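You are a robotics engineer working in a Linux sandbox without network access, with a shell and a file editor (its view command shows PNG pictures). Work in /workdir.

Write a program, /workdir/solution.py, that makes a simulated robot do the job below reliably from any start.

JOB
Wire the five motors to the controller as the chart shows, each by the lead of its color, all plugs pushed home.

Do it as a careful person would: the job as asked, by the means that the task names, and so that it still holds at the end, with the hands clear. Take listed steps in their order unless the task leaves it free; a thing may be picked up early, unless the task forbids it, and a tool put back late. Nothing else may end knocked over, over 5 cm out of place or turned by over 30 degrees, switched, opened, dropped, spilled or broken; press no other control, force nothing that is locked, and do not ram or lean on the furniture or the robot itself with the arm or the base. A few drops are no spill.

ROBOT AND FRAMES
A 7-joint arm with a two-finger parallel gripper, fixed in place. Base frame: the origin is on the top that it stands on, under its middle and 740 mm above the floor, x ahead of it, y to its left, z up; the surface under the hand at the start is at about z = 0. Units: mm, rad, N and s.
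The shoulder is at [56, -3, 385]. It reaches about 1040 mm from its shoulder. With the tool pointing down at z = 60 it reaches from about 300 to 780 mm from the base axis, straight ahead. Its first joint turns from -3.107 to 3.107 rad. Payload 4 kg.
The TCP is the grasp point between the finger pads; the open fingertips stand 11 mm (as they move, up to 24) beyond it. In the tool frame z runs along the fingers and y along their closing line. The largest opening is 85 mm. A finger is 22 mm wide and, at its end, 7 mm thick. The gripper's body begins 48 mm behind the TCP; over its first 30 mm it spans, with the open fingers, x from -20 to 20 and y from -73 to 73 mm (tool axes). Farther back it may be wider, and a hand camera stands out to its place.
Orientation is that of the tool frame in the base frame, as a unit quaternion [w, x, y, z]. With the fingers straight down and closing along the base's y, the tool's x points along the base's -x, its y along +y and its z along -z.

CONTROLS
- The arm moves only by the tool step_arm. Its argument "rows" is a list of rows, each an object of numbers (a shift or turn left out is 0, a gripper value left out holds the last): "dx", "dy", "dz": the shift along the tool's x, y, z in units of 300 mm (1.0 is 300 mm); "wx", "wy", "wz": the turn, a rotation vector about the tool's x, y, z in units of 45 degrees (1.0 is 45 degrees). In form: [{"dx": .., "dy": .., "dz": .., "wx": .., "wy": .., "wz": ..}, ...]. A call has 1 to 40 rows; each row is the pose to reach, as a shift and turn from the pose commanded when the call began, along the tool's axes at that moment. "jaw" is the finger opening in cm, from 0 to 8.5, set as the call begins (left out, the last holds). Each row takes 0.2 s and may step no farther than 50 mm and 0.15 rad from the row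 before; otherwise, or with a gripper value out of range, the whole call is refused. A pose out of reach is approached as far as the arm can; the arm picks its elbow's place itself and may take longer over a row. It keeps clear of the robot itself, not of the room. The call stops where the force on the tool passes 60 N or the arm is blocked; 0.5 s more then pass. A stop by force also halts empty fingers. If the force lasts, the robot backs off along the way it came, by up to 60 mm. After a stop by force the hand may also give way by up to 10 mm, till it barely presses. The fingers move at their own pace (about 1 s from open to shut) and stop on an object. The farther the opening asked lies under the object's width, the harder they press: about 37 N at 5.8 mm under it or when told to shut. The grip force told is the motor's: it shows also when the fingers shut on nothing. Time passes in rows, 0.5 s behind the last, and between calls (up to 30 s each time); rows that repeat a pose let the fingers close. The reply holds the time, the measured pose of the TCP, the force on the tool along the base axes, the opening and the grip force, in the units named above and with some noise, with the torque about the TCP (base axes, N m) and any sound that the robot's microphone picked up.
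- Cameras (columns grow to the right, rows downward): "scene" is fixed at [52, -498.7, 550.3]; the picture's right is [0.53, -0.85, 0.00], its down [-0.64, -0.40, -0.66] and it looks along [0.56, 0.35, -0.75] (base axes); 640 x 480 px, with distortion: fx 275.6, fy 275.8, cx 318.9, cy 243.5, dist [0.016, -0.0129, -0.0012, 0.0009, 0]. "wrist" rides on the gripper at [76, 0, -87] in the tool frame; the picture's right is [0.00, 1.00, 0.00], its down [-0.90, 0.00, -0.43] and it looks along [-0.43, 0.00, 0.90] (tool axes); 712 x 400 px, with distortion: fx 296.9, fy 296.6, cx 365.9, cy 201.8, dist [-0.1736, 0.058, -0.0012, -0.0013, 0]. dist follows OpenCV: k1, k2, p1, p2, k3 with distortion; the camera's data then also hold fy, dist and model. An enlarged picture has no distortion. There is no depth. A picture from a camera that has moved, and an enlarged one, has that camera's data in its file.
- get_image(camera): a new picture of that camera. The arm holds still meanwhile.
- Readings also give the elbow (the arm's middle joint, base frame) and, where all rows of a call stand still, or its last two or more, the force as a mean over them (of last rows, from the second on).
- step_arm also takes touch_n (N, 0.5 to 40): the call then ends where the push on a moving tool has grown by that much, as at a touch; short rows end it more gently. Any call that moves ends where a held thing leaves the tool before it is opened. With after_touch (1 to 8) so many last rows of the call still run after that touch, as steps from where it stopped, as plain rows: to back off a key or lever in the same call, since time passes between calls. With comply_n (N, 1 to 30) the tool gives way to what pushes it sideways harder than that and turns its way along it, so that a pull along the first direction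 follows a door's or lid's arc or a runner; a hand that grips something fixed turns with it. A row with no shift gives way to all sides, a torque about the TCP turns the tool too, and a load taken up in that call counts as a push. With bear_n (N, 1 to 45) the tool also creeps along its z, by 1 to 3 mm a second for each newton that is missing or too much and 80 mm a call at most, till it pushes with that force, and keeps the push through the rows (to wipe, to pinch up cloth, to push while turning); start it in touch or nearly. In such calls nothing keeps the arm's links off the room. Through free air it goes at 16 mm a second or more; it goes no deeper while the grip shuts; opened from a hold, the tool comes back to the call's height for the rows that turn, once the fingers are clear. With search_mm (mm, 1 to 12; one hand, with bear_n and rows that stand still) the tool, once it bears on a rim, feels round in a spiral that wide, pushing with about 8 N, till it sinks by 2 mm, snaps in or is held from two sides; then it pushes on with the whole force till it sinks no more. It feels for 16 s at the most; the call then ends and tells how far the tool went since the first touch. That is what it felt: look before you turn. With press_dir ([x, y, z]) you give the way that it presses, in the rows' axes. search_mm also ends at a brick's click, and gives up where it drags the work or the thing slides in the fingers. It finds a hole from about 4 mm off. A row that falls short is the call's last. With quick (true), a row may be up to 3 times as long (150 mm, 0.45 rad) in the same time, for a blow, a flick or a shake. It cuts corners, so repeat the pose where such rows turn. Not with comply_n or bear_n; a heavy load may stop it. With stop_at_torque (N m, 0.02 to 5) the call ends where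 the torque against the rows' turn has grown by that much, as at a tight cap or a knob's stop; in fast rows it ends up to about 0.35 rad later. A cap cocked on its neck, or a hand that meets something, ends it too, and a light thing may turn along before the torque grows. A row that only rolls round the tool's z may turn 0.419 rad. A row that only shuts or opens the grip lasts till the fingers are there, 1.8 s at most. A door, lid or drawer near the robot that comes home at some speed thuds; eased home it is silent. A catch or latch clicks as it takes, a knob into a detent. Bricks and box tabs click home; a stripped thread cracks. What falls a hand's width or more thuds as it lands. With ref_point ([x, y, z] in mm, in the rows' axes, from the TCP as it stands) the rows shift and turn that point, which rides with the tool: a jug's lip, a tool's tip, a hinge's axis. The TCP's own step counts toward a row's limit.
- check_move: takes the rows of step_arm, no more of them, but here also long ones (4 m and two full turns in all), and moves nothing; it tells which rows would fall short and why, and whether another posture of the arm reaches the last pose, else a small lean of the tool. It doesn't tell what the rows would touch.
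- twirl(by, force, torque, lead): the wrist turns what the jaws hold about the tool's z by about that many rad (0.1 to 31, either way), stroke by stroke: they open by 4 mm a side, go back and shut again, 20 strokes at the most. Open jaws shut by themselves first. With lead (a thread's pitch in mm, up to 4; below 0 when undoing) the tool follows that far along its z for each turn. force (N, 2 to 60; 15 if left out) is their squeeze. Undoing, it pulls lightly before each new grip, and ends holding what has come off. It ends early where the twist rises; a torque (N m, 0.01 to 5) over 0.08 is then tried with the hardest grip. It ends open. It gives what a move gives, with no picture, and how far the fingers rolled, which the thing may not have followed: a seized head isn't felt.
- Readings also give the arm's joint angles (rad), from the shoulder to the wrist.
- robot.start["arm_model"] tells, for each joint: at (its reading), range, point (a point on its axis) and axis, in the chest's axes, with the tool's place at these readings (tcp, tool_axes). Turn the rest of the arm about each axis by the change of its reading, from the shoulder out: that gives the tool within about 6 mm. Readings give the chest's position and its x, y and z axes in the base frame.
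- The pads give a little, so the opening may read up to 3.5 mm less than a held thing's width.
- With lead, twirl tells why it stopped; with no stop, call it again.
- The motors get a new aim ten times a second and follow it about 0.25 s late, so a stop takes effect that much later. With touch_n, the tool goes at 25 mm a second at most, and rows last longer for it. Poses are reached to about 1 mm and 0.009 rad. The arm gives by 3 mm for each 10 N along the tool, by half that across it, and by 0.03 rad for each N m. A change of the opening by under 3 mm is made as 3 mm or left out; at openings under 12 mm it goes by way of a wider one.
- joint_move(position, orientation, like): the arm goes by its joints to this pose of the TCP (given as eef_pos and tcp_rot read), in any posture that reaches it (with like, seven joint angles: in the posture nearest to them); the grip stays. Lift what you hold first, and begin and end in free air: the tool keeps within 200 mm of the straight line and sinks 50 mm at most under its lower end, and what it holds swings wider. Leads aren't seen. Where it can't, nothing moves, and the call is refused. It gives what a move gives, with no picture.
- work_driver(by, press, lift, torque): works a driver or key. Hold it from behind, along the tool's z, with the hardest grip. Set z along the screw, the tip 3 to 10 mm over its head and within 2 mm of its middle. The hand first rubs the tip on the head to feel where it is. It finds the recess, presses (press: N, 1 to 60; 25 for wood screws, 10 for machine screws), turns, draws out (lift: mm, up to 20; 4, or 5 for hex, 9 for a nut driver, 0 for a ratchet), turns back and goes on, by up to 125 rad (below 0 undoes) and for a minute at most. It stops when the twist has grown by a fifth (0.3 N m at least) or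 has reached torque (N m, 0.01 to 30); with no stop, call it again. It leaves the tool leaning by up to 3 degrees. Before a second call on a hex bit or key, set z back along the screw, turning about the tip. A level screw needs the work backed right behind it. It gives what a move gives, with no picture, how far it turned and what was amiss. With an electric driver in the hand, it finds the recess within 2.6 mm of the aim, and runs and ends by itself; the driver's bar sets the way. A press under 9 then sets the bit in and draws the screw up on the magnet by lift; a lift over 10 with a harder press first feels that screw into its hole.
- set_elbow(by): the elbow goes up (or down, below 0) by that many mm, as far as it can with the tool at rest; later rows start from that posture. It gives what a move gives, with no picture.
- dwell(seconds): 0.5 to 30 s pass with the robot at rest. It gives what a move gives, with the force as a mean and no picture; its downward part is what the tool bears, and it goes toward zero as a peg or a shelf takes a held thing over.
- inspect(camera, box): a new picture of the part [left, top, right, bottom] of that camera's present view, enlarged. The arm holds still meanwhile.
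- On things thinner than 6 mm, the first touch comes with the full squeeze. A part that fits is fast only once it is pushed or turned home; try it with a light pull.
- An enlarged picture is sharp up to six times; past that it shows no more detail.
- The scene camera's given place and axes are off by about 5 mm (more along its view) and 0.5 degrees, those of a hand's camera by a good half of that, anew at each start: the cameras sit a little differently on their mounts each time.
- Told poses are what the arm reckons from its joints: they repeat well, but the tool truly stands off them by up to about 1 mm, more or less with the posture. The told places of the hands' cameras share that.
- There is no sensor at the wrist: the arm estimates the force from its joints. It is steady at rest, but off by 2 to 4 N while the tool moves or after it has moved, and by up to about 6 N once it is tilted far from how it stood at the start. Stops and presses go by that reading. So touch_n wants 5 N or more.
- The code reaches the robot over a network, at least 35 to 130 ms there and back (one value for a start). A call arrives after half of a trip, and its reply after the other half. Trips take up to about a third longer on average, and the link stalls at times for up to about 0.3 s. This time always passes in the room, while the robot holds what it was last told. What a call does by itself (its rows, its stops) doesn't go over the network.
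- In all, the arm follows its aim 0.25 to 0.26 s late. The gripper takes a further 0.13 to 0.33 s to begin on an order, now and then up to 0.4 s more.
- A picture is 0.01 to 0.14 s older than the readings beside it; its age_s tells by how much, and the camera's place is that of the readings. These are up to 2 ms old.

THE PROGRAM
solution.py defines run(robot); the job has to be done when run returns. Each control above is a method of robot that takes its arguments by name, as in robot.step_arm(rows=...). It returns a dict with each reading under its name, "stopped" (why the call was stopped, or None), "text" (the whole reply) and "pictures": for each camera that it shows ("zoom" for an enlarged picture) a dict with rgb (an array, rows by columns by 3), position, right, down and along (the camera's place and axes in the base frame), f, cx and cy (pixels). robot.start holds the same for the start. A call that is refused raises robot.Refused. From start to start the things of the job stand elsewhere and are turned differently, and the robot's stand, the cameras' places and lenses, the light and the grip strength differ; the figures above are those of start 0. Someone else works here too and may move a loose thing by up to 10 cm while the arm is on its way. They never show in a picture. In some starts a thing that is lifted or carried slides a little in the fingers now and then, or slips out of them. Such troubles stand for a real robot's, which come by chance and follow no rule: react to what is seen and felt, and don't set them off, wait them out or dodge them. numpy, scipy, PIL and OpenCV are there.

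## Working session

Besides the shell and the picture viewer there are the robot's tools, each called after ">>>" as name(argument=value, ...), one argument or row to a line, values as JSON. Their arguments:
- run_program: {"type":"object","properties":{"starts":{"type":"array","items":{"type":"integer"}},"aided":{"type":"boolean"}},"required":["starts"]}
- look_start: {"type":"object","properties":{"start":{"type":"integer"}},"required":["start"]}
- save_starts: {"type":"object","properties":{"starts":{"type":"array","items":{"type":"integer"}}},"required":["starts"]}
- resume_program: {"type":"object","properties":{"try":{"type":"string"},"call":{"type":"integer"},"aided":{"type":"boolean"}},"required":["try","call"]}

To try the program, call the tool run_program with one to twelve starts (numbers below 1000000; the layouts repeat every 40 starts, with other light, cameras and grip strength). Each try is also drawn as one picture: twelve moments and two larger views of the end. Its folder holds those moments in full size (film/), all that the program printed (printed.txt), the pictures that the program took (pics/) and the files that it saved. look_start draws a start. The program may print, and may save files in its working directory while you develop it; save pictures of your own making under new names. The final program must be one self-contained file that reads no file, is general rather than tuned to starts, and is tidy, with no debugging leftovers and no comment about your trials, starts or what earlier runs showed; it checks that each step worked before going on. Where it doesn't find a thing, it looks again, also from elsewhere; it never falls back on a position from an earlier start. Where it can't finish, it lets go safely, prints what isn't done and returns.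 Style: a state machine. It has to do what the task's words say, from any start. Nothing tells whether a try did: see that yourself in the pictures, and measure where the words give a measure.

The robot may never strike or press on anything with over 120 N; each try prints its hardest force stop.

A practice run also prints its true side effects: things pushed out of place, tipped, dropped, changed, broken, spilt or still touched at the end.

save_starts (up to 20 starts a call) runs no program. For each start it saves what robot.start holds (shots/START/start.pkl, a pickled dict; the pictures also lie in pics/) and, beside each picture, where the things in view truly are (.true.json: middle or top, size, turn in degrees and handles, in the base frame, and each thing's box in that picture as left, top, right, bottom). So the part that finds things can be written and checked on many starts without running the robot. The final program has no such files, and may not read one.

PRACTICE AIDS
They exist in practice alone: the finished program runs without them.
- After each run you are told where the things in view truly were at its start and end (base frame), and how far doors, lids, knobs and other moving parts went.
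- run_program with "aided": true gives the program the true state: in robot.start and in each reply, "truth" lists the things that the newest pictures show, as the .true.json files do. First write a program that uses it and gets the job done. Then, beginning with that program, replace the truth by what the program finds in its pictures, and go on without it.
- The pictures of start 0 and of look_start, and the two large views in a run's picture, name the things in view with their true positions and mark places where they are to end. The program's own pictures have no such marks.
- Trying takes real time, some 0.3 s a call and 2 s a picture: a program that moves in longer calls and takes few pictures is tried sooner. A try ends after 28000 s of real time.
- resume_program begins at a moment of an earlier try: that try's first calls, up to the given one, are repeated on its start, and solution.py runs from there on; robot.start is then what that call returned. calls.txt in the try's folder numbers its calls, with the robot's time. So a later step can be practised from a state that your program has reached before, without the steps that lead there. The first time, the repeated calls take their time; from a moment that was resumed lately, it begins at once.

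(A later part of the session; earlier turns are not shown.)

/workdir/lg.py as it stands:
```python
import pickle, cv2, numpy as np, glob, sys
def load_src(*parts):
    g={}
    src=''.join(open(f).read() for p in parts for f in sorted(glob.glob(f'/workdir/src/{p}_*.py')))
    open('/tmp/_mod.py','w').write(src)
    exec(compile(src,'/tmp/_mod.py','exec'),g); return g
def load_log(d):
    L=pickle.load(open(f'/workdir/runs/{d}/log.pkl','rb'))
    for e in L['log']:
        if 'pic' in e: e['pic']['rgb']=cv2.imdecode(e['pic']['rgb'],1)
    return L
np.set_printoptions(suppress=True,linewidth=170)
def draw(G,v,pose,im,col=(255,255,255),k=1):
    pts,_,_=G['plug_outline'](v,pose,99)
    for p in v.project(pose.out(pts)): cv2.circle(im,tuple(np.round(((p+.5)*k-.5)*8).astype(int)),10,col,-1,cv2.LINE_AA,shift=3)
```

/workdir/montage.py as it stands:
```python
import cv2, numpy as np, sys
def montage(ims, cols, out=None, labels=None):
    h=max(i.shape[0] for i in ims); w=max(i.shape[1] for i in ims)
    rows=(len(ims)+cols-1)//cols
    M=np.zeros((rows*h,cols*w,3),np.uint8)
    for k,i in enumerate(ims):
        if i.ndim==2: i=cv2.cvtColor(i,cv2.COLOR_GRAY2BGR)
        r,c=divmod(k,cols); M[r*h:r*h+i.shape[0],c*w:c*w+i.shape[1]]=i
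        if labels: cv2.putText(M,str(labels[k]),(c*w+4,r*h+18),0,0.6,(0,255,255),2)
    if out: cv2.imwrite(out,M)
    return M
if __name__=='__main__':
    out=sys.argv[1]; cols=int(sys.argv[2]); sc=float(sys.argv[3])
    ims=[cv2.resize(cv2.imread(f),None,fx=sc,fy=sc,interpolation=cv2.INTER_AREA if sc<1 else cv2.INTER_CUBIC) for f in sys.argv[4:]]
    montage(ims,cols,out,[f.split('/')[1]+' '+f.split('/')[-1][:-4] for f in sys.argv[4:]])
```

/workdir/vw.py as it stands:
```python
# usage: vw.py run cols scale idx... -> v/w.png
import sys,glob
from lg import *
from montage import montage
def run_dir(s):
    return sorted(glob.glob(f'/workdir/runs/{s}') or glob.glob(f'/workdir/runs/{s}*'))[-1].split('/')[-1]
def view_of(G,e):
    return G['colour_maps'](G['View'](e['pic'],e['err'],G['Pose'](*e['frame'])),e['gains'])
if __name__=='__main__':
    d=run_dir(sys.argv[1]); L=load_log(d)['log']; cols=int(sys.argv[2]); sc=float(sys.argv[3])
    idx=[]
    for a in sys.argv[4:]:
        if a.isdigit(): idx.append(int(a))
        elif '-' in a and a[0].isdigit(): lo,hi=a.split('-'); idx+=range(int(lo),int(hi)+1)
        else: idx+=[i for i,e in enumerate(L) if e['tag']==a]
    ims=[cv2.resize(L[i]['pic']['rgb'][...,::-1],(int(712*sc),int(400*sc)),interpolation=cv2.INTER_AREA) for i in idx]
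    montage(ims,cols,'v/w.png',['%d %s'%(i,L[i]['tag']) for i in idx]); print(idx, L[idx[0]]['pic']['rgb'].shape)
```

>>> run_program(
  starts=[22,23,25,26,27,28,29,30,31,32,36,1],
)

```text
start 22: the program ran to its end; ended at 655 s after 365 calls; force stops 0; side effects: none; picture: runs/028_start22/film.png
truly, at the start (base frame, mm): red motor lead middle [618.0, -147.0, 3.0]; red plug middle [624.0, -54.0, 6.0], turned -22.0 degrees; red plug middle [680.0, -76.0, 6.0], turned -22.0 degrees; green motor lead middle [394.0, -167.0, 3.0]; green plug middle [415.0, -75.0, 6.0], turned -32.0 degrees; green plug middle [466.0, -107.0, 6.0], turned -32.0 degrees; blue motor lead middle [862.0, -240.0, 3.0]; blue plug middle [829.0, -152.0, 6.0], turned 2.0 degrees; blue plug middle [889.0, -150.0, 6.0], turned 2.0 degrees; yellow motor lead middle [237.0, -197.0, 3.0]; yellow plug middle [239.0, -103.0, 6.0], turned -20.0 degrees; yellow plug middle [296.0, -124.0, 6.0], turned -20.0 degrees; orange motor lead middle [573.0, -233.0, 3.0]; orange plug middle [535.0, -147.0, 6.0], turned 6.0 degrees; orange plug middle [595.0, -143.0, 7.0], turned 5.0 degrees; wiring chart middle [600.0, 238.0, 133.0], turned -7.0 degrees
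truly, at the end (base frame, mm): red motor lead middle [379.0, -140.0, 17.0]; red plug middle [310.0, -59.0, 34.0], turned 0.0 degrees; red plug middle [444.0, -48.0, 34.0], turned -1.0 degrees; green motor lead middle [430.0, -140.0, 15.0]; green plug middle [375.0, -59.0, 34.0], turned 0.0 degrees; green plug middle [482.0, -48.0, 34.0], turned 0.0 degrees; blue motor lead middle [589.0, -138.0, 15.0]; blue plug middle [520.0, -48.0, 34.0], turned 0.0 degrees; blue plug middle [665.0, -59.0, 34.0], turned 0.0 degrees; yellow motor lead middle [640.0, -136.0, 14.0]; yellow plug middle [558.0, -48.0, 34.0], turned 1.0 degrees; yellow plug middle [730.0, -59.0, 34.0], turned 0.0 degrees; orange motor lead middle [690.0, -131.0, 14.0]; orange plug middle [596.0, -48.0, 34.0], turned 1.0 degrees; orange plug middle [795.0, -59.0, 34.0], turned 0.0 degrees; wiring chart middle [600.0, 238.0, 133.0], turned -7.0 degrees
g6 g1 r0^ r5b!lif r5 o4^ o9b y3^ y8 b2b^ b7 | seated 10 snapped 10 gaps 0.3..0.9 cpu 64 elbow 414 J1 short 0

start 23: the program ran to its end; ended at 997 s after 554 calls; force stops 0; side effects: none; picture: runs/028_start23/film.png
truly, at the start (base frame, mm): red motor lead middle [730.0, 1.0, 3.0]; red plug middle [705.0, 91.0, 6.0], turned -3.0 degrees; red plug middle [765.0, 88.0, 6.0], turned -3.0 degrees; green motor lead middle [459.0, -90.0, 4.0]; green plug middle [404.0, -11.0, 6.0], turned 16.0 degrees; green plug middle [464.0, 1.0, 6.0], turned 16.0 degrees; blue motor lead middle [937.0, 15.0, 3.0]; blue plug middle [921.0, 107.0, 6.0], turned -8.0 degrees; blue plug middle [980.0, 99.0, 6.0], turned -8.0 degrees; yellow motor lead middle [266.0, 91.0, 3.0]; yellow plug middle [223.0, 163.0, 6.0], turned 31.0 degrees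; yellow plug middle [274.0, 194.0, 6.0], turned 31.0 degrees; orange motor lead middle [544.0, -78.0, 3.0]; orange plug middle [560.0, 13.0, 6.0], turned -31.0 degrees; orange plug middle [614.0, -14.0, 6.0], turned -28.0 degrees; wiring chart middle [635.0, 374.0, 133.0], turned 0.0 degrees
truly, at the end (base frame, mm): red motor lead middle [427.0, 11.0, 16.0]; red plug middle [360.0, 91.0, 34.0], turned 1.0 degrees; red plug middle [494.0, 102.0, 34.0], turned -1.0 degrees; green motor lead middle [479.0, 9.0, 16.0]; green plug middle [425.0, 91.0, 34.0], turned 0.0 degrees; green plug middle [532.0, 102.0, 34.0], turned 0.0 degrees; blue motor lead middle [641.0, 11.0, 14.0]; blue plug middle [570.0, 102.0, 34.0], turned 0.0 degrees; blue plug middle [715.0, 91.0, 34.0], turned 0.0 degrees; yellow motor lead middle [709.0, 15.0, 16.0]; yellow plug middle [780.0, 91.0, 34.0], turned 180.0 degrees; yellow plug middle [608.0, 102.0, 34.0], turned -179.0 degrees; orange motor lead middle [743.0, 17.0, 14.0]; orange plug middle [646.0, 102.0, 34.0], turned 1.0 degrees; orange plug middle [845.0, 91.0, 34.0], turned -1.0 degrees; wiring chart middle [635.0, 374.0, 133.0], turned 0.0 degrees
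g6 g1 r0^!lif r5^!lif r5b^!lif r0^ r5 o9b^ o4 yM y3^ y8b! y8b! yM y8b bC b2^ b7 | seated 10 snapped 10 gaps 0.5..0.6 cpu 108 elbow 304 J6 short 0

start 25: the program ran to its end; ended at 696 s after 387 calls; force stops 0; side effects: none; picture: runs/028_start25/film.png
truly, at the start (base frame, mm): red motor lead middle [698.0, -192.0, 3.0]; red plug middle [701.0, -98.0, 6.0], turned -21.0 degrees; red plug middle [757.0, -120.0, 6.0], turned -21.0 degrees; green motor lead middle [391.0, -138.0, 3.0]; green plug middle [375.0, -37.0, 6.0], turned -39.0 degrees; green plug middle [421.0, -75.0, 6.0], turned -39.0 degrees; blue motor lead middle [835.0, -201.0, 3.0]; blue plug middle [843.0, -108.0, 6.0], turned -24.0 degrees; blue plug middle [898.0, -132.0, 6.0], turned -24.0 degrees; yellow motor lead middle [298.0, -239.0, 1.0]; yellow plug middle [281.0, -146.0, 6.0], turned -8.0 degrees; yellow plug middle [340.0, -155.0, 6.0], turned -8.0 degrees; orange motor lead middle [573.0, -191.0, 3.0]; orange plug middle [534.0, -106.0, 6.0], turned 6.0 degrees; orange plug middle [594.0, -100.0, 6.0], turned 6.0 degrees
truly, at the end (base frame, mm): red motor lead middle [428.0, -90.0, 16.0]; red plug middle [360.0, -9.0, 34.0], turned 0.0 degrees; red plug middle [494.0, 2.0, 34.0], turned -1.0 degrees; green motor lead middle [518.0, -76.0, 17.0]; green plug middle [425.0, -9.0, 34.0], turned 0.0 degrees; green plug middle [532.0, 2.0, 34.0], turned -1.0 degrees; blue motor lead middle [640.0, -89.0, 14.0]; blue plug middle [570.0, 2.0, 34.0], turned 0.0 degrees; blue plug middle [715.0, -9.0, 34.0], turned 0.0 degrees; yellow motor lead middle [692.0, -86.0, 14.0]; yellow plug middle [608.0, 2.0, 34.0], turned 1.0 degrees; yellow plug middle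 [780.0, -9.0, 34.0], turned -1.0 degrees; orange motor lead middle [741.0, -84.0, 19.0]; orange plug middle [646.0, 2.0, 34.0], turned 0.0 degrees; orange plug middle [845.0, -9.0, 34.0], turned 0.0 degrees; wiring chart middle [594.0, 252.0, 133.0], turned -2.0 degrees
g1 g6 r5^ r0 y3^ y8 b2b^!lif b2^ b7 oB o4^ o9b | seated 10 snapped 10 gaps 0.1..0.9 cpu 73 elbow 430 J1 short 0

start 26: the program ran to its end; ended at 689 s after 370 calls; force stops 0; side effects: none; picture: runs/028_start26/film.png
truly, at the start (base frame, mm): red motor lead middle [322.0, -518.0, 3.0]; red plug middle [393.0, -457.0, 6.0], turned -68.0 degrees; red plug middle [416.0, -512.0, 6.0], turned -68.0 degrees; green motor lead middle [77.0, -353.0, 3.0]; green plug middle [156.0, -302.0, 6.0], turned -76.0 degrees; green plug middle [171.0, -360.0, 6.0], turned -76.0 degrees; blue motor lead middle [490.0, -609.0, 3.0]; blue plug middle [572.0, -563.0, 6.0], turned -80.0 degrees; blue plug middle [583.0, -622.0, 6.0], turned -80.0 degrees; yellow motor lead middle [-32.0, -261.0, 3.0]; yellow plug middle [52.0, -219.0, 6.0], turned -82.0 degrees; yellow plug middle [61.0, -278.0, 6.0], turned -82.0 degrees; orange motor lead middle [253.0, -389.0, 3.0]; orange plug middle [333.0, -341.0, 6.0], turned -77.0 degrees; orange plug middle [346.0, -399.0, 6.0], turned -77.0 degrees
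truly, at the end (base frame, mm): red motor lead middle [171.0, -297.0, 16.0]; red plug middle [178.0, -190.0, 34.0], turned -44.0 degrees; red plug middle [280.0, -277.0, 34.0], turned -46.0 degrees; green motor lead middle [205.0, -332.0, 15.0]; green plug middle [224.0, -236.0, 34.0], turned -44.0 degrees; green plug middle [307.0, -304.0, 34.0], turned -46.0 degrees; blue motor lead middle [319.0, -445.0, 16.0]; blue plug middle [334.0, -331.0, 34.0], turned -44.0 degrees; blue plug middle [429.0, -441.0, 34.0], turned -45.0 degrees; yellow motor lead middle [358.0, -480.0, 15.0]; yellow plug middle [361.0, -358.0, 34.0], turned -45.0 degrees; yellow plug middle [475.0, -487.0, 34.0], turned -45.0 degrees; orange motor lead middle [397.0, -514.0, 15.0]; orange plug middle [388.0, -384.0, 34.0], turned -45.0 degrees; orange plug middle [521.0, -533.0, 34.0], turned -46.0 degrees; wiring chart middle [463.0, -93.0, 133.0], turned -43.0 degrees
g6 g1 r0^ r5 o9^ o4 y8^ y3 b7b^!lin b2 b7 | seated 10 snapped 10 gaps 0.2..0.7 cpu 67 elbow 414 J3 short 0

start 27: the program ran to its end; ended at 710 s after 390 calls; force stops 0; side effects: none; picture: runs/028_start27/film.png
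truly, at the start (base frame, mm): red motor lead middle [719.0, -325.0, 4.0]; red plug middle [709.0, -231.0, 6.0], turned -13.0 degrees; red plug middle [768.0, -244.0, 6.0], turned -12.0 degrees; green motor lead middle [502.0, -252.0, 4.0]; green plug middle [440.0, -179.0, 6.0], turned 22.0 degrees; green plug middle [496.0, -161.0, 6.0], turned 23.0 degrees; blue motor lead middle [822.0, -352.0, -3.0]; blue plug middle [834.0, -259.0, 6.0], turned -26.0 degrees; blue plug middle [888.0, -285.0, 6.0], turned -26.0 degrees; yellow motor lead middle [313.0, -212.0, 3.0]; yellow plug middle [307.0, -118.0, 6.0], turned -15.0 degrees; yellow plug middle [365.0, -134.0, 6.0], turned -15.0 degrees; orange motor lead middle [599.0, -222.0, 4.0]; orange plug middle [592.0, -130.0, 6.0], turned -15.0 degrees; orange plug middle [650.0, -143.0, 6.0], turned -13.0 degrees; wiring chart middle [552.0, 197.0, 133.0], turned -1.0 degrees
truly, at the end (base frame, mm): red motor lead middle [428.0, -190.0, 18.0]; red plug middle [360.0, -109.0, 35.0], turned 1.0 degrees; red plug middle [494.0, -98.0, 34.0], turned -1.0 degrees; green motor lead middle [481.0, -190.0, 16.0]; green plug middle [425.0, -109.0, 34.0], turned 0.0 degrees; green plug middle [532.0, -98.0, 34.0], turned -1.0 degrees; blue motor lead middle [641.0, -188.0, 14.0]; blue plug middle [570.0, -98.0, 34.0], turned 0.0 degrees; blue plug middle [715.0, -109.0, 34.0], turned 0.0 degrees; yellow motor lead middle [692.0, -186.0, 13.0]; yellow plug middle [608.0, -98.0, 34.0], turned 0.0 degrees; yellow plug middle [780.0, -109.0, 34.0], turned 0.0 degrees; orange motor lead middle [741.0, -182.0, 14.0]; orange plug middle [646.0, -98.0, 34.0], turned 1.0 degrees; orange plug middle [844.0, -109.0, 34.0],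 turned -2.0 degrees; wiring chart middle [552.0, 197.0, 133.0], turned -1.0 degrees
g6 g1 r5^ r0 o4^+ o9b y3^ y8b b2b^!lin b7^ b2 | seated 10 snapped 10 gaps 0.3..1.0 cpu 71 elbow 423 J1 short 0

start 28: the program ran to its end; ended at 847 s after 462 calls; force stops 0; side effects: none; picture: runs/028_start28/film.png
truly, at the start (base frame, mm): red motor lead middle [778.0, -196.0, 3.0]; red plug middle [734.0, -112.0, 6.0], turned 10.0 degrees; red plug middle [792.0, -103.0, 6.0], turned 6.0 degrees; green motor lead middle [421.0, -125.0, 3.0]; green plug middle [444.0, -34.0, 6.0], turned -33.0 degrees; green plug middle [494.0, -66.0, 6.0], turned -33.0 degrees; blue motor lead middle [873.0, -142.0, 3.0]; blue plug middle [876.0, -48.0, 6.0], turned -20.0 degrees; blue plug middle [932.0, -69.0, 6.0], turned -20.0 degrees; yellow motor lead middle [310.0, -160.0, 3.0]; yellow plug middle [305.0, -66.0, 6.0], turned -15.0 degrees; yellow plug middle [363.0, -82.0, 6.0], turned -15.0 degrees; orange motor lead middle [567.0, -107.0, 3.0]; orange plug middle [542.0, -16.0, 6.0], turned -3.0 degrees; orange plug middle [602.0, -19.0, 6.0], turned -3.0 degrees; wiring chart middle [537.0, 302.0, 133.0], turned -4.0 degrees
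truly, at the end (base frame, mm): red motor lead middle [428.0, -90.0, 17.0]; red plug middle [360.0, -9.0, 34.0], turned 0.0 degrees; red plug middle [494.0, 2.0, 34.0], turned -1.0 degrees; green motor lead middle [483.0, -90.0, 16.0]; green plug middle [426.0, -9.0, 34.0], turned 2.0 degrees; green plug middle [532.0, 2.0, 34.0], turned -1.0 degrees; blue motor lead middle [640.0, -88.0, 15.0]; blue plug middle [570.0, 2.0, 34.0], turned 0.0 degrees; blue plug middle [715.0, -9.0, 34.0], turned -1.0 degrees; yellow motor lead middle [690.0, -86.0, 14.0]; yellow plug middle [608.0, 2.0, 34.0], turned 1.0 degrees; yellow plug middle [779.0, -9.0, 34.0], turned -3.0 degrees; orange motor lead middle [742.0, -82.0, 14.0]; orange plug middle [646.0, 2.0, 34.0], turned 0.0 degrees; orange plug middle [845.0, -9.0, 34.0], turned -1.0 degrees
g6+!lin g6 g1 r5^ r0 o9b^ o4 y3^ y8b b2b^!car b7b^v b7^ b2 | seated 10 snapped 10 gaps 0.2..1.2 cpu 81 elbow 421 J2 short 0

start 29: the program ran to its end; ended at 1344 s after 975 calls; force stops 0; side effects: none; picture: runs/028_start29/film.png
truly, at the start (base frame, mm): red motor lead middle [641.0, -298.0, -1.0]; red plug middle [629.0, -205.0, 6.0], turned -12.0 degrees; red plug middle [688.0, -217.0, 6.0], turned -12.0 degrees; green motor lead middle [509.0, -153.0, 3.0]; green plug middle [442.0, -86.0, 6.0], turned 26.0 degrees; green plug middle [496.0, -60.0, 6.0], turned 26.0 degrees; blue motor lead middle [946.0, -156.0, 3.0]; blue plug middle [903.0, -73.0, 6.0], turned 9.0 degrees; blue plug middle [962.0, -64.0, 6.0], turned 9.0 degrees; yellow motor lead middle [263.0, -147.0, 3.0]; yellow plug middle [229.0, -60.0, 6.0], turned 3.0 degrees; yellow plug middle [289.0, -57.0, 6.0], turned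 3.0 degrees; orange motor lead middle [567.0, -223.0, 3.0]; orange plug middle [527.0, -140.0, 6.0], turned 16.0 degrees; orange plug middle [584.0, -124.0, 6.0], turned 16.0 degrees; wiring chart middle [568.0, 260.0, 133.0], turned -1.0 degrees
truly, at the end (base frame, mm): red motor lead middle [428.0, -140.0, 17.0]; red plug middle [360.0, -59.0, 34.0], turned 0.0 degrees; red plug middle [494.0, -48.0, 34.0], turned -1.0 degrees; green motor lead middle [483.0, -140.0, 15.0]; green plug middle [425.0, -59.0, 34.0], turned 0.0 degrees; green plug middle [532.0, -48.0, 34.0], turned 0.0 degrees; blue motor lead middle [638.0, -185.0, 7.0]; blue plug middle [674.0, -105.0, 8.0], turned 162.0 degrees; blue plug middle [704.0, -197.0, 6.0], turned 75.0 degrees; yellow motor lead middle [688.0, -136.0, 15.0]; yellow plug middle [608.0, -48.0, 34.0], turned 1.0 degrees; yellow plug middle [780.0, -59.0, 34.0], turned 0.0 degrees; orange motor lead middle [738.0, -134.0, 15.0]; orange plug middle [646.0, -48.0, 34.0], turned 1.0 degrees; orange plug middle [844.0, -59.0, 35.0], turned -1.0 degrees
Not done: the blue lead is not plugged into the controller.
Not done: the blue lead is not plugged into the motor.
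g1 g6 r0^ r5 o4^ o9b y3^ y8b bH bB b2^! b7^! b2b^! b2^! b7b^! b7^! b2b^! b2^! b7b^! b7^! b2b^! b2^! b7b^! b7^! b2b^! b2^! bH bC! bC! bB b2^! b7^! b2^! b7b^! b7^! b2^! b7b^! b7^! b2^! b7b^! | seated 8 snapped 8 gaps 9.0..9.0 cpu 169 elbow 337 J2 short 451

start 30: the program ran to its end; ended at 634 s after 354 calls; force stops 0; side effects: none; picture: runs/028_start30/film.png
truly, at the start (base frame, mm): red motor lead middle [456.0, -537.0, 4.0]; red plug middle [481.0, -446.0, 6.0], turned -34.0 degrees; red plug middle [531.0, -480.0, 7.0], turned -34.0 degrees; green motor lead middle [215.0, -346.0, 3.0]; green plug middle [254.0, -261.0, 6.0], turned -43.0 degrees; green plug middle [298.0, -302.0, 6.0], turned -43.0 degrees; blue motor lead middle [516.0, -596.0, 4.0]; blue plug middle [597.0, -549.0, 6.0], turned -78.0 degrees; blue plug middle [610.0, -607.0, 6.0], turned -78.0 degrees; yellow motor lead middle [137.0, -243.0, 3.0]; yellow plug middle [188.0, -165.0, 6.0], turned -52.0 degrees; yellow plug middle [225.0, -212.0, 6.0], turned -52.0 degrees; orange motor lead middle [349.0, -440.0, 3.0]; orange plug middle [344.0, -346.0, 6.0], turned -16.0 degrees; orange plug middle [402.0, -362.0, 6.0], turned -16.0 degrees
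truly, at the end (base frame, mm): red motor lead middle [241.0, -296.0, 17.0]; red plug middle [249.0, -190.0, 35.0], turned -44.0 degrees; red plug middle [351.0, -277.0, 34.0], turned -46.0 degrees; green motor lead middle [275.0, -332.0, 15.0]; green plug middle [294.0, -236.0, 34.0], turned -45.0 degrees; green plug middle [378.0, -304.0, 34.0], turned -45.0 degrees; blue motor lead middle [390.0, -445.0, 16.0]; blue plug middle [405.0, -331.0, 34.0], turned -45.0 degrees; blue plug middle [500.0, -441.0, 34.0], turned -46.0 degrees; yellow motor lead middle [428.0, -478.0, 14.0]; yellow plug middle [432.0, -358.0, 34.0], turned -44.0 degrees; yellow plug middle [545.0, -487.0, 34.0], turned -46.0 degrees; orange motor lead middle [467.0, -513.0, 15.0]; orange plug middle [459.0, -384.0, 34.0], turned -45.0 degrees; orange plug middle [591.0, -533.0, 34.0], turned -46.0 degrees; wiring chart middle [654.0, -178.0, 133.0], turned -64.0 degrees
g6 g1 r0^ r5b o9b^ o4 y3^ y8 b7^ b2 | seated 10 snapped 10 gaps 0.4..1.0 cpu 68 elbow 430 J4 short 0

start 31: the program ran to its end; ended at 791 s after 428 calls; force stops 0; side effects: none; picture: runs/028_start31/film.png
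truly, at the start (base frame, mm): red motor lead middle [741.0, -294.0, 3.0]; red plug middle [690.0, -215.0, 6.0], turned 14.0 degrees; red plug middle [748.0, -200.0, 6.0], turned 14.0 degrees; green motor lead middle [477.0, -283.0, 3.0]; green plug middle [412.0, -216.0, 6.0], turned 26.0 degrees; green plug middle [466.0, -190.0, 6.0], turned 26.0 degrees; blue motor lead middle [838.0, -238.0, 3.0]; blue plug middle [849.0, -144.0, 6.0], turned -25.0 degrees; blue plug middle [904.0, -170.0, 6.0], turned -25.0 degrees; yellow motor lead middle [261.0, -137.0, 3.0]; yellow plug middle [210.0, -58.0, 6.0], turned 14.0 degrees; yellow plug middle [268.0, -43.0, 6.0], turned 14.0 degrees; orange motor lead middle [564.0, -206.0, 3.0]; orange plug middle [585.0, -115.0, 6.0], turned -32.0 degrees; orange plug middle [636.0, -146.0, 6.0], turned -32.0 degrees
truly, at the end (base frame, mm): red motor lead middle [429.0, -190.0, 17.0]; red plug middle [360.0, -109.0, 34.0], turned 0.0 degrees; red plug middle [494.0, -98.0, 34.0], turned 0.0 degrees; green motor lead middle [478.0, -190.0, 15.0]; green plug middle [425.0, -109.0, 34.0], turned 0.0 degrees; green plug middle [532.0, -98.0, 34.0], turned 0.0 degrees; blue motor lead middle [641.0, -189.0, 15.0]; blue plug middle [570.0, -98.0, 34.0], turned 0.0 degrees; blue plug middle [715.0, -109.0, 34.0], turned -1.0 degrees; yellow motor lead middle [687.0, -185.0, 14.0]; yellow plug middle [608.0, -98.0, 34.0], turned 0.0 degrees; yellow plug middle [780.0, -109.0, 34.0], turned -1.0 degrees; orange motor lead middle [739.0, -181.0, 14.0]; orange plug middle [646.0, -98.0, 34.0], turned 1.0 degrees; orange plug middle [844.0, -109.0, 34.0], turned -2.0 degrees; wiring chart middle [623.0, 175.0, 133.0], turned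 5.0 degrees
g6 g1 r0^ r5 o4^ o9b y3^ y8b bH b7^++ b2 | seated 10 snapped 10 gaps 0.4..0.9 cpu 77 elbow 325 J3 short 0

start 32: the program ran to its end; ended at 1055 s after 570 calls; force stops 0; side effects: none; picture: runs/028_start32/film.png
truly, at the start (base frame, mm): red motor lead middle [689.0, -283.0, 3.0]; red plug middle [703.0, -190.0, 6.0], turned -27.0 degrees; red plug middle [756.0, -217.0, 6.0], turned -27.0 degrees; green motor lead middle [451.0, -300.0, 3.0]; green plug middle [429.0, -208.0, 6.0], turned -5.0 degrees; green plug middle [488.0, -214.0, 6.0], turned -5.0 degrees; blue motor lead middle [846.0, -230.0, 3.0]; blue plug middle [834.0, -137.0, 6.0], turned -11.0 degrees; blue plug middle [893.0, -149.0, 6.0], turned -11.0 degrees; yellow motor lead middle [329.0, -293.0, 3.0]; yellow plug middle [295.0, -206.0, 6.0], turned 2.0 degrees; yellow plug middle [355.0, -203.0, 6.0], turned 3.0 degrees; orange motor lead middle [559.0, -223.0, 3.0]; orange plug middle [553.0, -129.0, 6.0], turned -15.0 degrees; orange plug middle [611.0, -144.0, 6.0], turned -15.0 degrees
truly, at the end (base frame, mm): red motor lead middle [429.0, -190.0, 18.0]; red plug middle [360.0, -109.0, 34.0], turned 1.0 degrees; red plug middle [494.0, -98.0, 35.0], turned -1.0 degrees; green motor lead middle [479.0, -190.0, 15.0]; green plug middle [425.0, -109.0, 34.0], turned 0.0 degrees; green plug middle [532.0, -98.0, 34.0], turned 0.0 degrees; blue motor lead middle [639.0, -189.0, 18.0]; blue plug middle [715.0, -109.0, 34.0], turned 180.0 degrees; blue plug middle [570.0, -98.0, 34.0], turned -179.0 degrees; yellow motor lead middle [688.0, -186.0, 13.0]; yellow plug middle [608.0, -98.0, 34.0], turned 1.0 degrees; yellow plug middle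 [779.0, -109.0, 34.0], turned -2.0 degrees; orange motor lead middle [738.0, -182.0, 14.0]; orange plug middle [646.0, -98.0, 34.0], turned 1.0 degrees; orange plug middle [845.0, -109.0, 34.0], turned -1.0 degrees; wiring chart middle [573.0, 146.0, 133.0], turned -10.0 degrees
g6 g1 r5^ r0+ o9b^ o4 y3^ y8bv y8b!lif y8b!lif y8b!lif y8b!lif y8b!lif y8b!lif y8b bC b2b^ b7 | seated 10 snapped 10 gaps 0.2..1.1 cpu 120 elbow 389 J1 short 0

start 36: the program ran to its end; ended at 700 s after 377 calls; force stops 0; side effects: none; picture: runs/028_start36/film.png
truly, at the start (base frame, mm): red motor lead middle [436.0, 5.0, 3.0]; red plug middle [512.0, -51.0, 6.0], turned -145.0 degrees; red plug middle [462.0, -85.0, 6.0], turned -145.0 degrees; green motor lead middle [786.0, 37.0, 3.0]; green plug middle [781.0, -58.0, 6.0], turned 160.0 degrees; green plug middle [726.0, -35.0, 6.0], turned 158.0 degrees; blue motor lead middle [257.0, 85.0, 3.0]; blue plug middle [304.0, 4.0, 6.0], turned -168.0 degrees; blue plug middle [245.0, -8.0, 6.0], turned -168.0 degrees; yellow motor lead middle [886.0, 89.0, 3.0]; yellow plug middle [908.0, -2.0, 6.0], turned 175.0 degrees; yellow plug middle [849.0, 3.0, 6.0], turned 175.0 degrees; orange motor lead middle [568.0, 31.0, 3.0]; orange plug middle [627.0, -41.0, 6.0], turned -159.0 degrees; orange plug middle [571.0, -62.0, 6.0], turned -159.0 degrees
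truly, at the end (base frame, mm): red motor lead middle [773.0, -9.0, 16.0]; red plug middle [840.0, -91.0, 34.0], turned -180.0 degrees; red plug middle [706.0, -102.0, 34.0], turned 180.0 degrees; green motor lead middle [721.0, -12.0, 16.0]; green plug middle [775.0, -91.0, 34.0], turned -180.0 degrees; green plug middle [668.0, -102.0, 34.0], turned 180.0 degrees; blue motor lead middle [563.0, -12.0, 15.0]; blue plug middle [630.0, -102.0, 34.0], turned -180.0 degrees; blue plug middle [485.0, -91.0, 34.0], turned 180.0 degrees; yellow motor lead middle [508.0, -14.0, 14.0]; yellow plug middle [592.0, -102.0, 34.0], turned -180.0 degrees; yellow plug middle [420.0, -91.0, 34.0], turned 179.0 degrees; orange motor lead middle [456.0, -17.0, 14.0]; orange plug middle [554.0, -102.0, 34.0], turned -179.0 degrees; orange plug middle [355.0, -91.0, 34.0], turned 179.0 degrees; wiring chart middle [674.0, -355.0, 133.0], turned -171.0 degrees
g1^ g6 o9^ o4 y8b^ y3 r5b^ r0 b2^ b7!lif b7 | seated 10 snapped 10 gaps 0.4..0.8 cpu 67 elbow 408 J4 short 0

start 1: the program ran to its end; ended at 723 s after 404 calls; force stops 0; side effects: none; picture: runs/028_start1/film.png
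truly, at the start (base frame, mm): red motor lead middle [450.0, 37.0, 4.0]; red plug middle [522.0, -23.0, 6.0], turned -148.0 degrees; red plug middle [471.0, -55.0, 6.0], turned -148.0 degrees; green motor lead middle [746.0, 65.0, 3.0]; green plug middle [740.0, -27.0, 6.0], turned 146.0 degrees; green plug middle [690.0, 7.0, 6.0], turned 146.0 degrees; blue motor lead middle [365.0, 43.0, 4.0]; blue plug middle [356.0, -52.0, 7.0], turned 156.0 degrees; blue plug middle [301.0, -26.0, 6.0], turned 156.0 degrees; yellow motor lead middle [793.0, 141.0, 0.0]; yellow plug middle [830.0, 54.0, 6.0], turned -175.0 degrees; yellow plug middle [770.0, 50.0, 6.0], turned -175.0 degrees; orange motor lead middle [622.0, -2.0, 3.0]; orange plug middle [677.0, -82.0, 6.0], turned -170.0 degrees; orange plug middle [618.0, -93.0, 6.0], turned -170.0 degrees
truly, at the end (base frame, mm): red motor lead middle [770.0, -11.0, 16.0]; red plug middle [840.0, -91.0, 34.0], turned -180.0 degrees; red plug middle [706.0, -102.0, 34.0], turned 180.0 degrees; green motor lead middle [709.0, -17.0, 15.0]; green plug middle [775.0, -91.0, 34.0], turned -179.0 degrees; green plug middle [668.0, -102.0, 34.0], turned 179.0 degrees; blue motor lead middle [559.0, -13.0, 18.0]; blue plug middle [485.0, -91.0, 34.0], turned 0.0 degrees; blue plug middle [630.0, -102.0, 34.0], turned 0.0 degrees; yellow motor lead middle [512.0, -13.0, 18.0]; yellow plug middle [592.0, -102.0, 34.0], turned -180.0 degrees; yellow plug middle [420.0, -91.0, 34.0], turned 180.0 degrees; orange motor lead middle [455.0, -15.0, 18.0]; orange plug middle [554.0, -102.0, 34.0], turned -179.0 degrees; orange plug middle [355.0, -91.0, 34.0], turned 179.0 degrees; wiring chart middle [709.0, -371.0, 133.0], turned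 -173.0 degrees
o9^ o4 y8^ y3 g1 g6 r0^ rM r5b bC b2^ b7b | seated 10 snapped 10 gaps 0.4..0.8 cpu 74 elbow 439 J7 short 0
```

```bash
cd /workdir; grep -n "" runs/028_start29/trace.txt | awk -F: '$1>185' | grep -v "^[0-9]*:choose" | head -90 | cut -c1-200
```

```text
187:    plan b[334 -37]97 z6 p-2 r-1 cov0 sock None body 0 cost 21.0 end-1
188:look_closely #309 t=545 p97 p98 p99
189:    close 0.99 [332.9 -36.4 5.7]
191:    plan b[393 -28]98 z6 p0 r0 cov0 sock None body 0 cost 21.0 end1
192:look_closely #315 t=554 p100 p101 p102
193:    close 0.97 [392.2 -27.2 5.4]
195:    plan b[385 -165]2 z2 p0 r0 cov0 sock None bow 0 cost 26.5 end0 RESORT lean/roll [-43 -0] tip 0 snag 0.0 reach 715
196:grasp #321 t=562
197:    jaw 2.8
198:lift #326 t=576
199:lay_down #327 t=579
200:    rest [20 -130 2] hd 89
201:survey #332 t=601 p103 p104 p105
202:    JOINT [-0.51 0.81 -0.40 1.24 0.31 1.16 -1.48] -> [-0.30 0.77 0.02 1.25 -0.02 1.13 -1.25]
203:    b[150 -170]-4 b[143 -148]-23
205:    plan b[143 -148]-23 z6 p-1 r-1 cov0 sock 2 body 0 cost 16.3 end-1 lean/roll [25 -0] tip 4 snag 0.0 reach 551 lay [130 -120] -139
206:look_closely #340 t=615 p106 p107 p108
207:    close 0.87 [142.5 -148.2 6.0]
209:    plan b[150 -170]-4 z6 p0 r-4 cov0 sock None body 0 cost 21.0 end1
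210:look_closely #346 t=624 p109 p110 p111
211:    close 0.95 [150.4 -170.2 5.4]
213:    plan b[150 -170]-4 z6 p0 r0 cov22 sock None boot 0 cost 21.2 end1 lean/roll [-43 -0] tip 0 snag 0.0 reach 471
214:grasp #352 t=633
215:    #356 [113.9 -168.1 25.1] F [-3 0 1] 14.0 r13: T
216:    jaw 2.8
217:lift #357 t=648
218:lay_down #358 t=651
219:    rest [20 -145 6] hd 89
220:survey #363 t=663 p112 p113 p114
221:    #367 SHORT ow 4 (row 4: joint 6, 7 at its end (1 is at the shoulder); short by 25.0 mm and 0.0 rad)
222:    #368 SHORT ow 2 (row 2: joint 6, 7 at its end (1 is at the shoulder); short by 31.0 mm and 0.0 rad)
223:    #370 SHORT ow 2 (row 2: joint 6, 7 at its end (1 is at the shoulder); short by 36.0 mm and 0.0 rad)
224:    #371 SHORT ow 2 (row 2: joint 6, 7 at its end (1 is at the shoulder); short by 35.0 mm and 0.0 rad)
225:    #372 SHORT ow 2 (row 2: joint 6, 7 at its end (1 is at the shoulder); short by 37.0 mm and 0.017 rad)
226:    #373 SHORT ow 2 (row 2: joint 6, 7 at its end (1 is at the shoulder); short by 36.0 mm and 0.017 rad)
227:    b[105 -161]19 b[21 -143]91
229:    plan b[105 -161]19 z6 p1 r1 cov0 sock 2 body 0 cost 13.4 end-1 lean/roll [10 -0] tip 0 snag 0.0 reach 598 lay [130 -120] -139
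230:look_closely #374 t=677
231:    #375 SHORT ow 2 (row 2: joint 6, 7 at its end (1 is at the shoulder); short by 30.0 mm and 0.035 rad)
232:    #376 SHORT ow 2 (row 2: joint 6, 7 at its end (1 is at the shoulder); short by 33.0 mm and 0.052 rad)
233:    #377 SHORT ow 2 (row 2: joint 6, 7 at its end (1 is at the shoulder); short by 35.0 mm and 0.052 rad)
234:    #378 SHORT ow 2 (row 2: joint 6, 7 at its end (1 is at the shoulder); short by 35.0 mm and 0.052 rad)
235:    #379 SHORT ow 2 (row 2: joint 6, 7 at its end (1 is at the shoulder); short by 36.0 mm and 0.035 rad)
236:    #380 SHORT ow 2 (row 2: joint 6, 7 at its end (1 is at the shoulder); short by 36.0 mm and 0.035 rad)
238:    plan b[105 -161]19 z6 p1 r1 cov0 sock 2 body 0 cost 13.4 end-1 lean/roll [10 -0] tip 0 snag 0.0 reach 598 lay [130 -120] -139
239:grasp #380 t=684
240:    #381 SHORT ow 2 (row 2: joint 6, 7 at its end (1 is at the shoulder); short by 22.0 mm and 0.122 rad)
241:    #382 SHORT ow 2 (row 2: joint 6, 7 at its end (1 is at the shoulder); short by 22.0 mm and 0.122 rad)
242:    jaw 0
243:survey #382 t=687 p115 p116 p117
244:    #385 SHORT ow 3 (row 3: joint 6, 7 at its end (1 is at the shoulder); short by 5.0 mm and 0.0 rad)
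245:    #386 SHORT ow 2 (row 2: joint 6, 7 at its end (1 is at the shoulder); short by 31.0 mm and 0.0 rad)
246:    #388 SHORT ow 2 (row 2: joint 6, 7 at its end (1 is at the shoulder); short by 36.0 mm and 0.0 rad)
247:    #389 SHORT ow 2 (row 2: joint 6, 7 at its end (1 is at the shoulder); short by 36.0 mm and 0.0 rad)
248:    #390 SHORT ow 2 (row 2: joint 6, 7 at its end (1 is at the shoulder); short by 37.0 mm and 0.017 rad)
249:    #391 SHORT ow 2 (row 2: joint 6, 7 at its end (1 is at the shoulder); short by 37.0 mm and 0.017 rad)
250:    b[105 -161]19 b[21 -143]90
252:    plan b[21 -143]90 z6 p0 r1 cov0 sock 7 body 0 cost 13.7 end1 lean/roll [-1 0] tip -0 snag 0.0 reach 561 lay [-15 -105] 42
253:look_closely #392 t=695
254:    #393 SHORT ow 2 (row 2: joint 6, 7 at its end (1 is at the shoulder); short by 26.0 mm and 0.035 rad)
255:    #394 SHORT ow 2 (row 2: joint 6, 7 at its end (1 is at the shoulder); short by 25.0 mm and 0.035 rad)
256:    #395 SHORT ow 2 (row 2: joint 6, 7 at its end (1 is at the shoulder); short by 31.0 mm and 0.07 rad)
257:    #396 SHORT ow 2 (row 2: joint 6, 7 at its end (1 is at the shoulder); short by 31.0 mm and 0.07 rad)
258:    #397 SHORT ow 2 (row 2: joint 6, 7 at its end (1 is at the shoulder); short by 38.0 mm and 0.07 rad)
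259:    #398 SHORT ow 2 (row 2: joint 6, 7 at its end (1 is at the shoulder); short by 38.0 mm and 0.07 rad)
261:    plan b[21 -143]90 z6 p0 r1 cov0 sock 7 body 0 cost 13.7 end1 lean/roll [-1 0] tip -0 snag 0.0 reach 561 lay [-15 -105] 42
262:grasp #398 t=703
263:    #399 SHORT ow 2 (row 2: joint 6, 7 at its end (1 is at the shoulder); short by 35.0 mm and 0.017 rad)
264:    #400 SHORT ow 2 (row 2: joint 6, 7 at its end (1 is at the shoulder); short by 34.0 mm and 0.017 rad)
265:    jaw 0
266:survey #400 t=705 p118 p119 p120
267:    #403 SHORT ow 4 (row 4: joint 6, 7 at its end (1 is at the shoulder); short by 42.0 mm and 0.017 rad)
268:    #404 SHORT ow 2 (row 2: joint 6, 7 at its end (1 is at the shoulder); short by 31.0 mm and 0.0 rad)
269:    #406 SHORT ow 2 (row 2: joint 6, 7 at its end (1 is at the shoulder); short by 36.0 mm and 0.0 rad)
270:    #407 SHORT ow 2 (row 2: joint 6, 7 at its end (1 is at the shoulder); short by 36.0 mm and 0.0 rad)
271:    #408 SHORT ow 2 (row 2: joint 6, 7 at its end (1 is at the shoulder); short by 37.0 mm and 0.017 rad)
272:    #409 SHORT ow 2 (row 2: joint 6, 7 at its end (1 is at the shoulder); short by 36.0 mm and 0.017 rad)
273:    b[105 -161]19 b[21 -143]92
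275:    plan b[105 -161]19 z6 p3 r0 cov0 sock 2 boot 0 cost 16.8 end-1 lean/roll [4 0] tip 0 snag 0.0 reach 609 lay [130 -120] -139
276:look_closely #410 t=713
277:    #411 SHORT ow 2 (row 2: joint 6, 7 at its end (1 is at the shoulder); short by 30.0 mm and 0.035 rad)
278:    #412 SHORT ow 2 (row 2: joint 6, 7 at its end (1 is at the shoulder); short by 33.0 mm and 0.052 rad)
279:    #413 SHORT ow 2 (row 2: joint 6, 7 at its end (1 is at the shoulder); short by 35.0 mm and 0.052 rad)
280:    #414 SHORT ow 2 (row 2: joint 6, 7 at its end (1 is at the shoulder); short by 35.0 mm and 0.052 rad)
281:    #415 SHORT ow 2 (row 2: joint 6, 7 at its end (1 is at the shoulder); short by 36.0 mm and 0.035 rad)
282:    #416 SHORT ow 2 (row 2: joint 6, 7 at its end (1 is at the shoulder); short by 35.0 mm and 0.035 rad)
284:    plan b[105 -161]19 z6 p3 r0 cov0 sock 2 boot 0 cost 16.8 end-1 lean/roll [4 0] tip 0 snag 0.0 reach 609 lay [130 -120] -139
285:grasp #416 t=721
286:    #417 SHORT ow 2 (row 2: joint 6, 7 at its end (1 is at the shoulder); short by 23.0 mm and 0.122 rad)
287:    #418 SHORT ow 2 (row 2: joint 6, 7 at its end (1 is at the shoulder); short by 23.0 mm and 0.122 rad)
```

```bash
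cd /workdir && grep -n "" runs/028_start32/trace.txt | awk -F: '$1>150' | grep -v "^[0-9]*:choose\|survey\|look_cl" | head -100 | cut -c1-170
```

```text
151:    plan y[204 -72]44 z8 p-3 r0 cov0 sock 8 boot 0 cost 1.9 lean/roll [-4 -4] tip -0 snag 0.0 reach 712
152:grasp #255 t=469
153:    #259 [186.6 -88.8 26.6] F [-0 -0 2] 14.0 r13: T
154:    jaw 7.6
155:lift #261 t=482 p75
156:    boot [-0.0 1.1] 7.6
157:carry #263 t=485
158:line_up #264 t=488 p76
159:    boot [0.0 0.0] 7.6
160:    socket [-0.2 0.2 0.2]
161:push #266 t=490
162:    press 11N/-10.2 26N/-10.3 30N/-10.3 31N/-10.3 29N/-10.1 0N/-10.0 STOP stopped in row 5: the arm was blocked; the commanded pose is 0N/-10.7 jaw 7.6
163:lay_down #276 t=505
164:    rest [125 -70 9] hd 58
166:    y[124 -67]66 b[324 -64]76 b[265 -52]77
168:    plan y[124 -67]66 z6 p-4 r0 cov0 sock 8 boot 0 cost 3.0 lean/roll [-5 -4] tip 0 snag 0.0 reach 631
170:    close 0.96 [124.5 -67.9 8.7]
172:    plan y[124 -68]66 z9 p-6 r0 cov0 sock 8 boot 0 cost 3.1 lean/roll [-6 -5] tip 0 snag 0.0 reach 631
173:grasp #293 t=538
174:    #297 [113.4 -89.7 27.0] F [-1 0 2] 14.0 r13: T
175:    jaw 7.6
176:lift #299 t=551 p83
177:    boot None 7.6
178:lay_down #301 t=554
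179:    rest [140 -70 10] hd 58
181:    y[139 -69]62 b[324 -64]76 b[265 -52]78
183:    plan y[139 -69]62 z6 p-4 r0 cov0 sock 8 boot 0 cost 3.0 lean/roll [-4 -4] tip -0 snag 0.0 reach 648
185:    close 0.91 [139.4 -69.5 8.4]
187:    plan y[139 -70]62 z8 p-5 r0 cov0 sock 8 boot 0 cost 3.1 lean/roll [-6 -4] tip 0 snag 0.0 reach 648
188:grasp #318 t=583
189:    #322 [127.2 -90.1 26.9] F [-2 1 3] 14.0 r12: T
190:    jaw 7.6
191:lift #324 t=595 p90
192:    boot None 7.6
193:lay_down #326 t=598
194:    rest [80 -145 10] hd -4
196:    y[81 -138]23 b[324 -64]76 b[265 -52]78
198:    plan y[81 -138]23 z6 p-3 r2 cov0 sock 8 boot 0 cost 3.0 lean/roll [-3 -2] tip -0 snag 0.0 reach 619
200:    close 0.98 [80.0 -138.6 7.6]
202:    plan y[80 -139]23 z8 p-4 r2 cov1 sock 8 boot 0 cost 3.4 lean/roll [-4 -3] tip 0 snag 0.2 reach 622
203:grasp #343 t=632
204:    #347 [57.2 -148.1 26.4] F [-0 1 2] 14.0 r13: T
205:    jaw 7.6
206:lift #349 t=646 p97
207:    boot None 7.6
208:lay_down #351 t=649
209:    rest [80 -160 9] hd -4
211:    y[80 -156]16 b[324 -63]77 b[265 -52]78
213:    plan y[80 -156]16 z6 p-3 r1 cov0 sock 8 boot 0 cost 2.9 lean/roll [-3 -4] tip 0 snag 0.0 reach 621
215:    close 0.99 [79.8 -156.5 7.4]
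217:    plan y[80 -156]16 z7 p-4 r4 cov0 sock 8 boot 0 cost 3.1 lean/roll [-5 -1] tip -0 snag 0.0 reach 637
218:grasp #368 t=679
219:    #372 [57.0 -164.1 26.1] F [-2 1 2] 14.0 r12: T
220:    jaw 7.6
221:lift #374 t=693 p104
222:    boot None 7.6
223:lay_down #376 t=696
224:    rest [95 -160 9] hd -4
226:    y[95 -157]15 b[325 -63]76 b[265 -52]78
228:    plan y[95 -157]15 z6 p1 r4 cov0 sock 8 boot 0 cost 2.9 lean/roll [1 -0] tip 0 snag 0.0 reach 626
230:    close 0.97 [94.6 -156.7 7.3]
232:    plan y[95 -157]15 z7 p-3 r1 cov0 sock 8 boot 0 cost 2.9 lean/roll [-3 -3] tip -0 snag 0.0 reach 636
233:grasp #393 t=726
234:    #397 [70.0 -161.8 26.5] F [-1 -1 3] 14.0 r13: T
235:    jaw 7.6
236:lift #399 t=740 p111
237:    boot None 7.6
238:lay_down #401 t=743
239:    rest [80 -175 8] hd -4
241:    y[83 -174]6 b[324 -63]76 b[265 -52]78
243:    plan y[83 -174]6 z6 p-2 r1 cov0 sock 8 boot 0 cost 2.8 lean/roll [-2 -3] tip -0 snag 0.0 reach 627
245:    close 0.95 [81.9 -174.2 7.5]
247:    plan y[82 -174]7 z7 p-4 r1 cov0 sock 8 boot 0 cost 3.0 lean/roll [-4 -3] tip -0 snag 0.0 reach 640
248:grasp #418 t=773
249:    #422 [57.8 -176.4 26.2] F [-3 2 2] 14.0 r13: T
250:    jaw 7.6
251:lift #424 t=787 p118
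252:    boot None 7.6
253:lay_down #426 t=790
254:    rest [95 -175 9] hd -4
256:    y[95 -174]8 b[324 -64]76 b[265 -52]78
258:    plan y[95 -174]8 z6 p2 r3 cov0 sock 8 boot 0 cost 2.9 lean/roll [2 -1] tip 0 snag 0.0 reach 625
260:    close 0.97 [95.4 -173.8 7.4]
262:    plan y[95 -174]8 z7 p-3 r0 cov0 sock 8 boot 0 cost 2.9 lean/roll [-3 -4] tip -0 snag 0.0 reach 643
263:grasp #443 t=821
264:    #447 [70.8 -176.7 26.3] F [0 2 2] 14.0 r13: T
265:    jaw 7.6
266:lift #449 t=835 p125
267:    boot [-0.0 4.2] 7.6
268:carry #451 t=838
269:line_up #452 t=842 p126
270:    boot [0.0 0.0] 7.6
271:    socket [-0.1 0.1 0.1]
272:push #454 t=844
273:    press 12N/-6.9 16N/-1.5 snap 2N/-1.4 jaw 7.6
275:    b[324 -63]76 b[265 -52]78
277:    plan b[324 -63]76 z6 p-5 r0 cov0 sock None body 0 cost 21.0 end1
279:    close 0.94 [323.8 -63.5 6.4]
281:    plan b[265 -52]78 z6 p-2 r0 cov0 sock None body 0 cost 21.0 end-1
283:    close 1.00 [264.7 -51.5 6.7]
```

```bash
cd /workdir && cat t_j.py; python t_j.py 028_start29 350 372; python - <<'E'
import pickle,glob,numpy as np
d=pickle.load(open(glob.glob('/workdir/shots/*/start.pkl')[0],'rb'))
print(d['arm_model']['range'])
E
grep -n "" runs/028_start29/calls.txt | sed -n 365,370p | cut -c1-300; python vw.py 028_start32 4 0.55 75 76 83 90 97 104 111 118 125 126 80 81
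```

```text
import sys
from vw import *
np.set_printoptions(precision=2,suppress=True,linewidth=200)
J=load_log(run_dir(sys.argv[1]))['J']
for r in J:
    if int(sys.argv[2])<=r[0]<=int(sys.argv[3]): print(int(r[0]),r[1:8],r[8:11].round(),r[11:].round())
351 [-0.25  1.23 -0.19  0.74  0.28  1.25 -1.49] [ 443. -103.  526.] [ 711. -153.  101.]
353 [-0.28  1.03  0.26  1.94  0.66 -0.69 -0.43] [ 405. -107.  600.] [ 641. -201.   69.]
354 [-0.28  1.03  0.26  1.94  0.66 -0.69 -0.43] [ 405. -107.  600.] [ 641. -201.   69.]
355 [-0.28  1.09  0.25  1.87  0.63 -0.69 -0.43] [ 418. -109.  576.] [ 660. -202.   48.]
356 [-0.26  1.16  0.25  1.78  0.62 -0.66 -0.46] [ 432. -105.  552.] [ 683. -204.   25.]
357 [-0.26  1.16  0.25  1.78  0.62 -0.66 -0.46] [ 432. -105.  552.] [ 683. -204.   25.]
358 [-0.29  1.    0.26  1.96  0.66 -0.68 -0.43] [ 399. -105.  610.] [ 642. -201.   82.]
359 [-0.6   1.38  0.25  0.75  2.36 -1.62 -0.64] [ 398. -239.  463.] [ 589. -218.   75.]
360 [-0.61  1.45  0.25  0.72  2.34 -1.59 -0.62] [ 400. -243.  436.] [ 589. -217.   40.]
361 [-0.61  1.48  0.26  0.67  2.34 -1.6  -0.63] [ 401. -244.  420.] [ 589. -218.   26.]
362 [-0.61  1.48  0.26  0.67  2.34 -1.6  -0.63] [ 401. -244.  420.] [ 589. -218.   26.]
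363 [-0.64  1.41  0.24  0.66  2.38 -1.67 -0.67] [ 391. -251.  451.] [ 589. -235.   79.]
364 [ 0.27  0.76  1.3   1.99  2.28 -1.17 -2.95] [347.  68. 686.] [ 393. -180.  227.]
365 [ 0.42  1.    1.72  2.08  2.14 -1.42 -3.06] [391. 135. 607.] [ 368. -174.  244.]
367 [ 0.29  1.49  2.1   1.85  1.82 -2.04 -3.07] [466. 107. 415.] [ 447. -175.  244.]
368 [ 0.29  1.49  2.09  1.85  1.82 -2.04 -3.06] [466. 107. 415.] [ 448. -176.  244.]
370 [ 0.29  1.48  2.09  1.84  1.82 -2.04 -3.07] [466. 106. 417.] [ 450. -176.  246.]
371 [ 0.29  1.47  2.09  1.84  1.82 -2.04 -3.06] [466. 104. 421.] [ 451. -178.  248.]
372 [ 0.29  1.47  2.09  1.83  1.81 -2.04 -3.06] [466. 104. 421.] [ 452. -178.  248.]
[[-3.05433, 3.05433], [-2.19911, 2.19911], [-3.05433, 3.05433], [0.03491, 2.53073], [-3.05433, 3.05433], [-2.04204, 2.04204], [-3.05433, 3.05433]]
365:365 670.3 s step_arm
366:366 670.4 s get_image
367:367 672.1 s step_arm
368:368 673.1 s step_arm
369:369 673.1 s get_image
370:370 674.1 s step_arm
[75, 76, 83, 90, 97, 104, 111, 118, 125, 126, 80, 81] (398, 712, 3)
```

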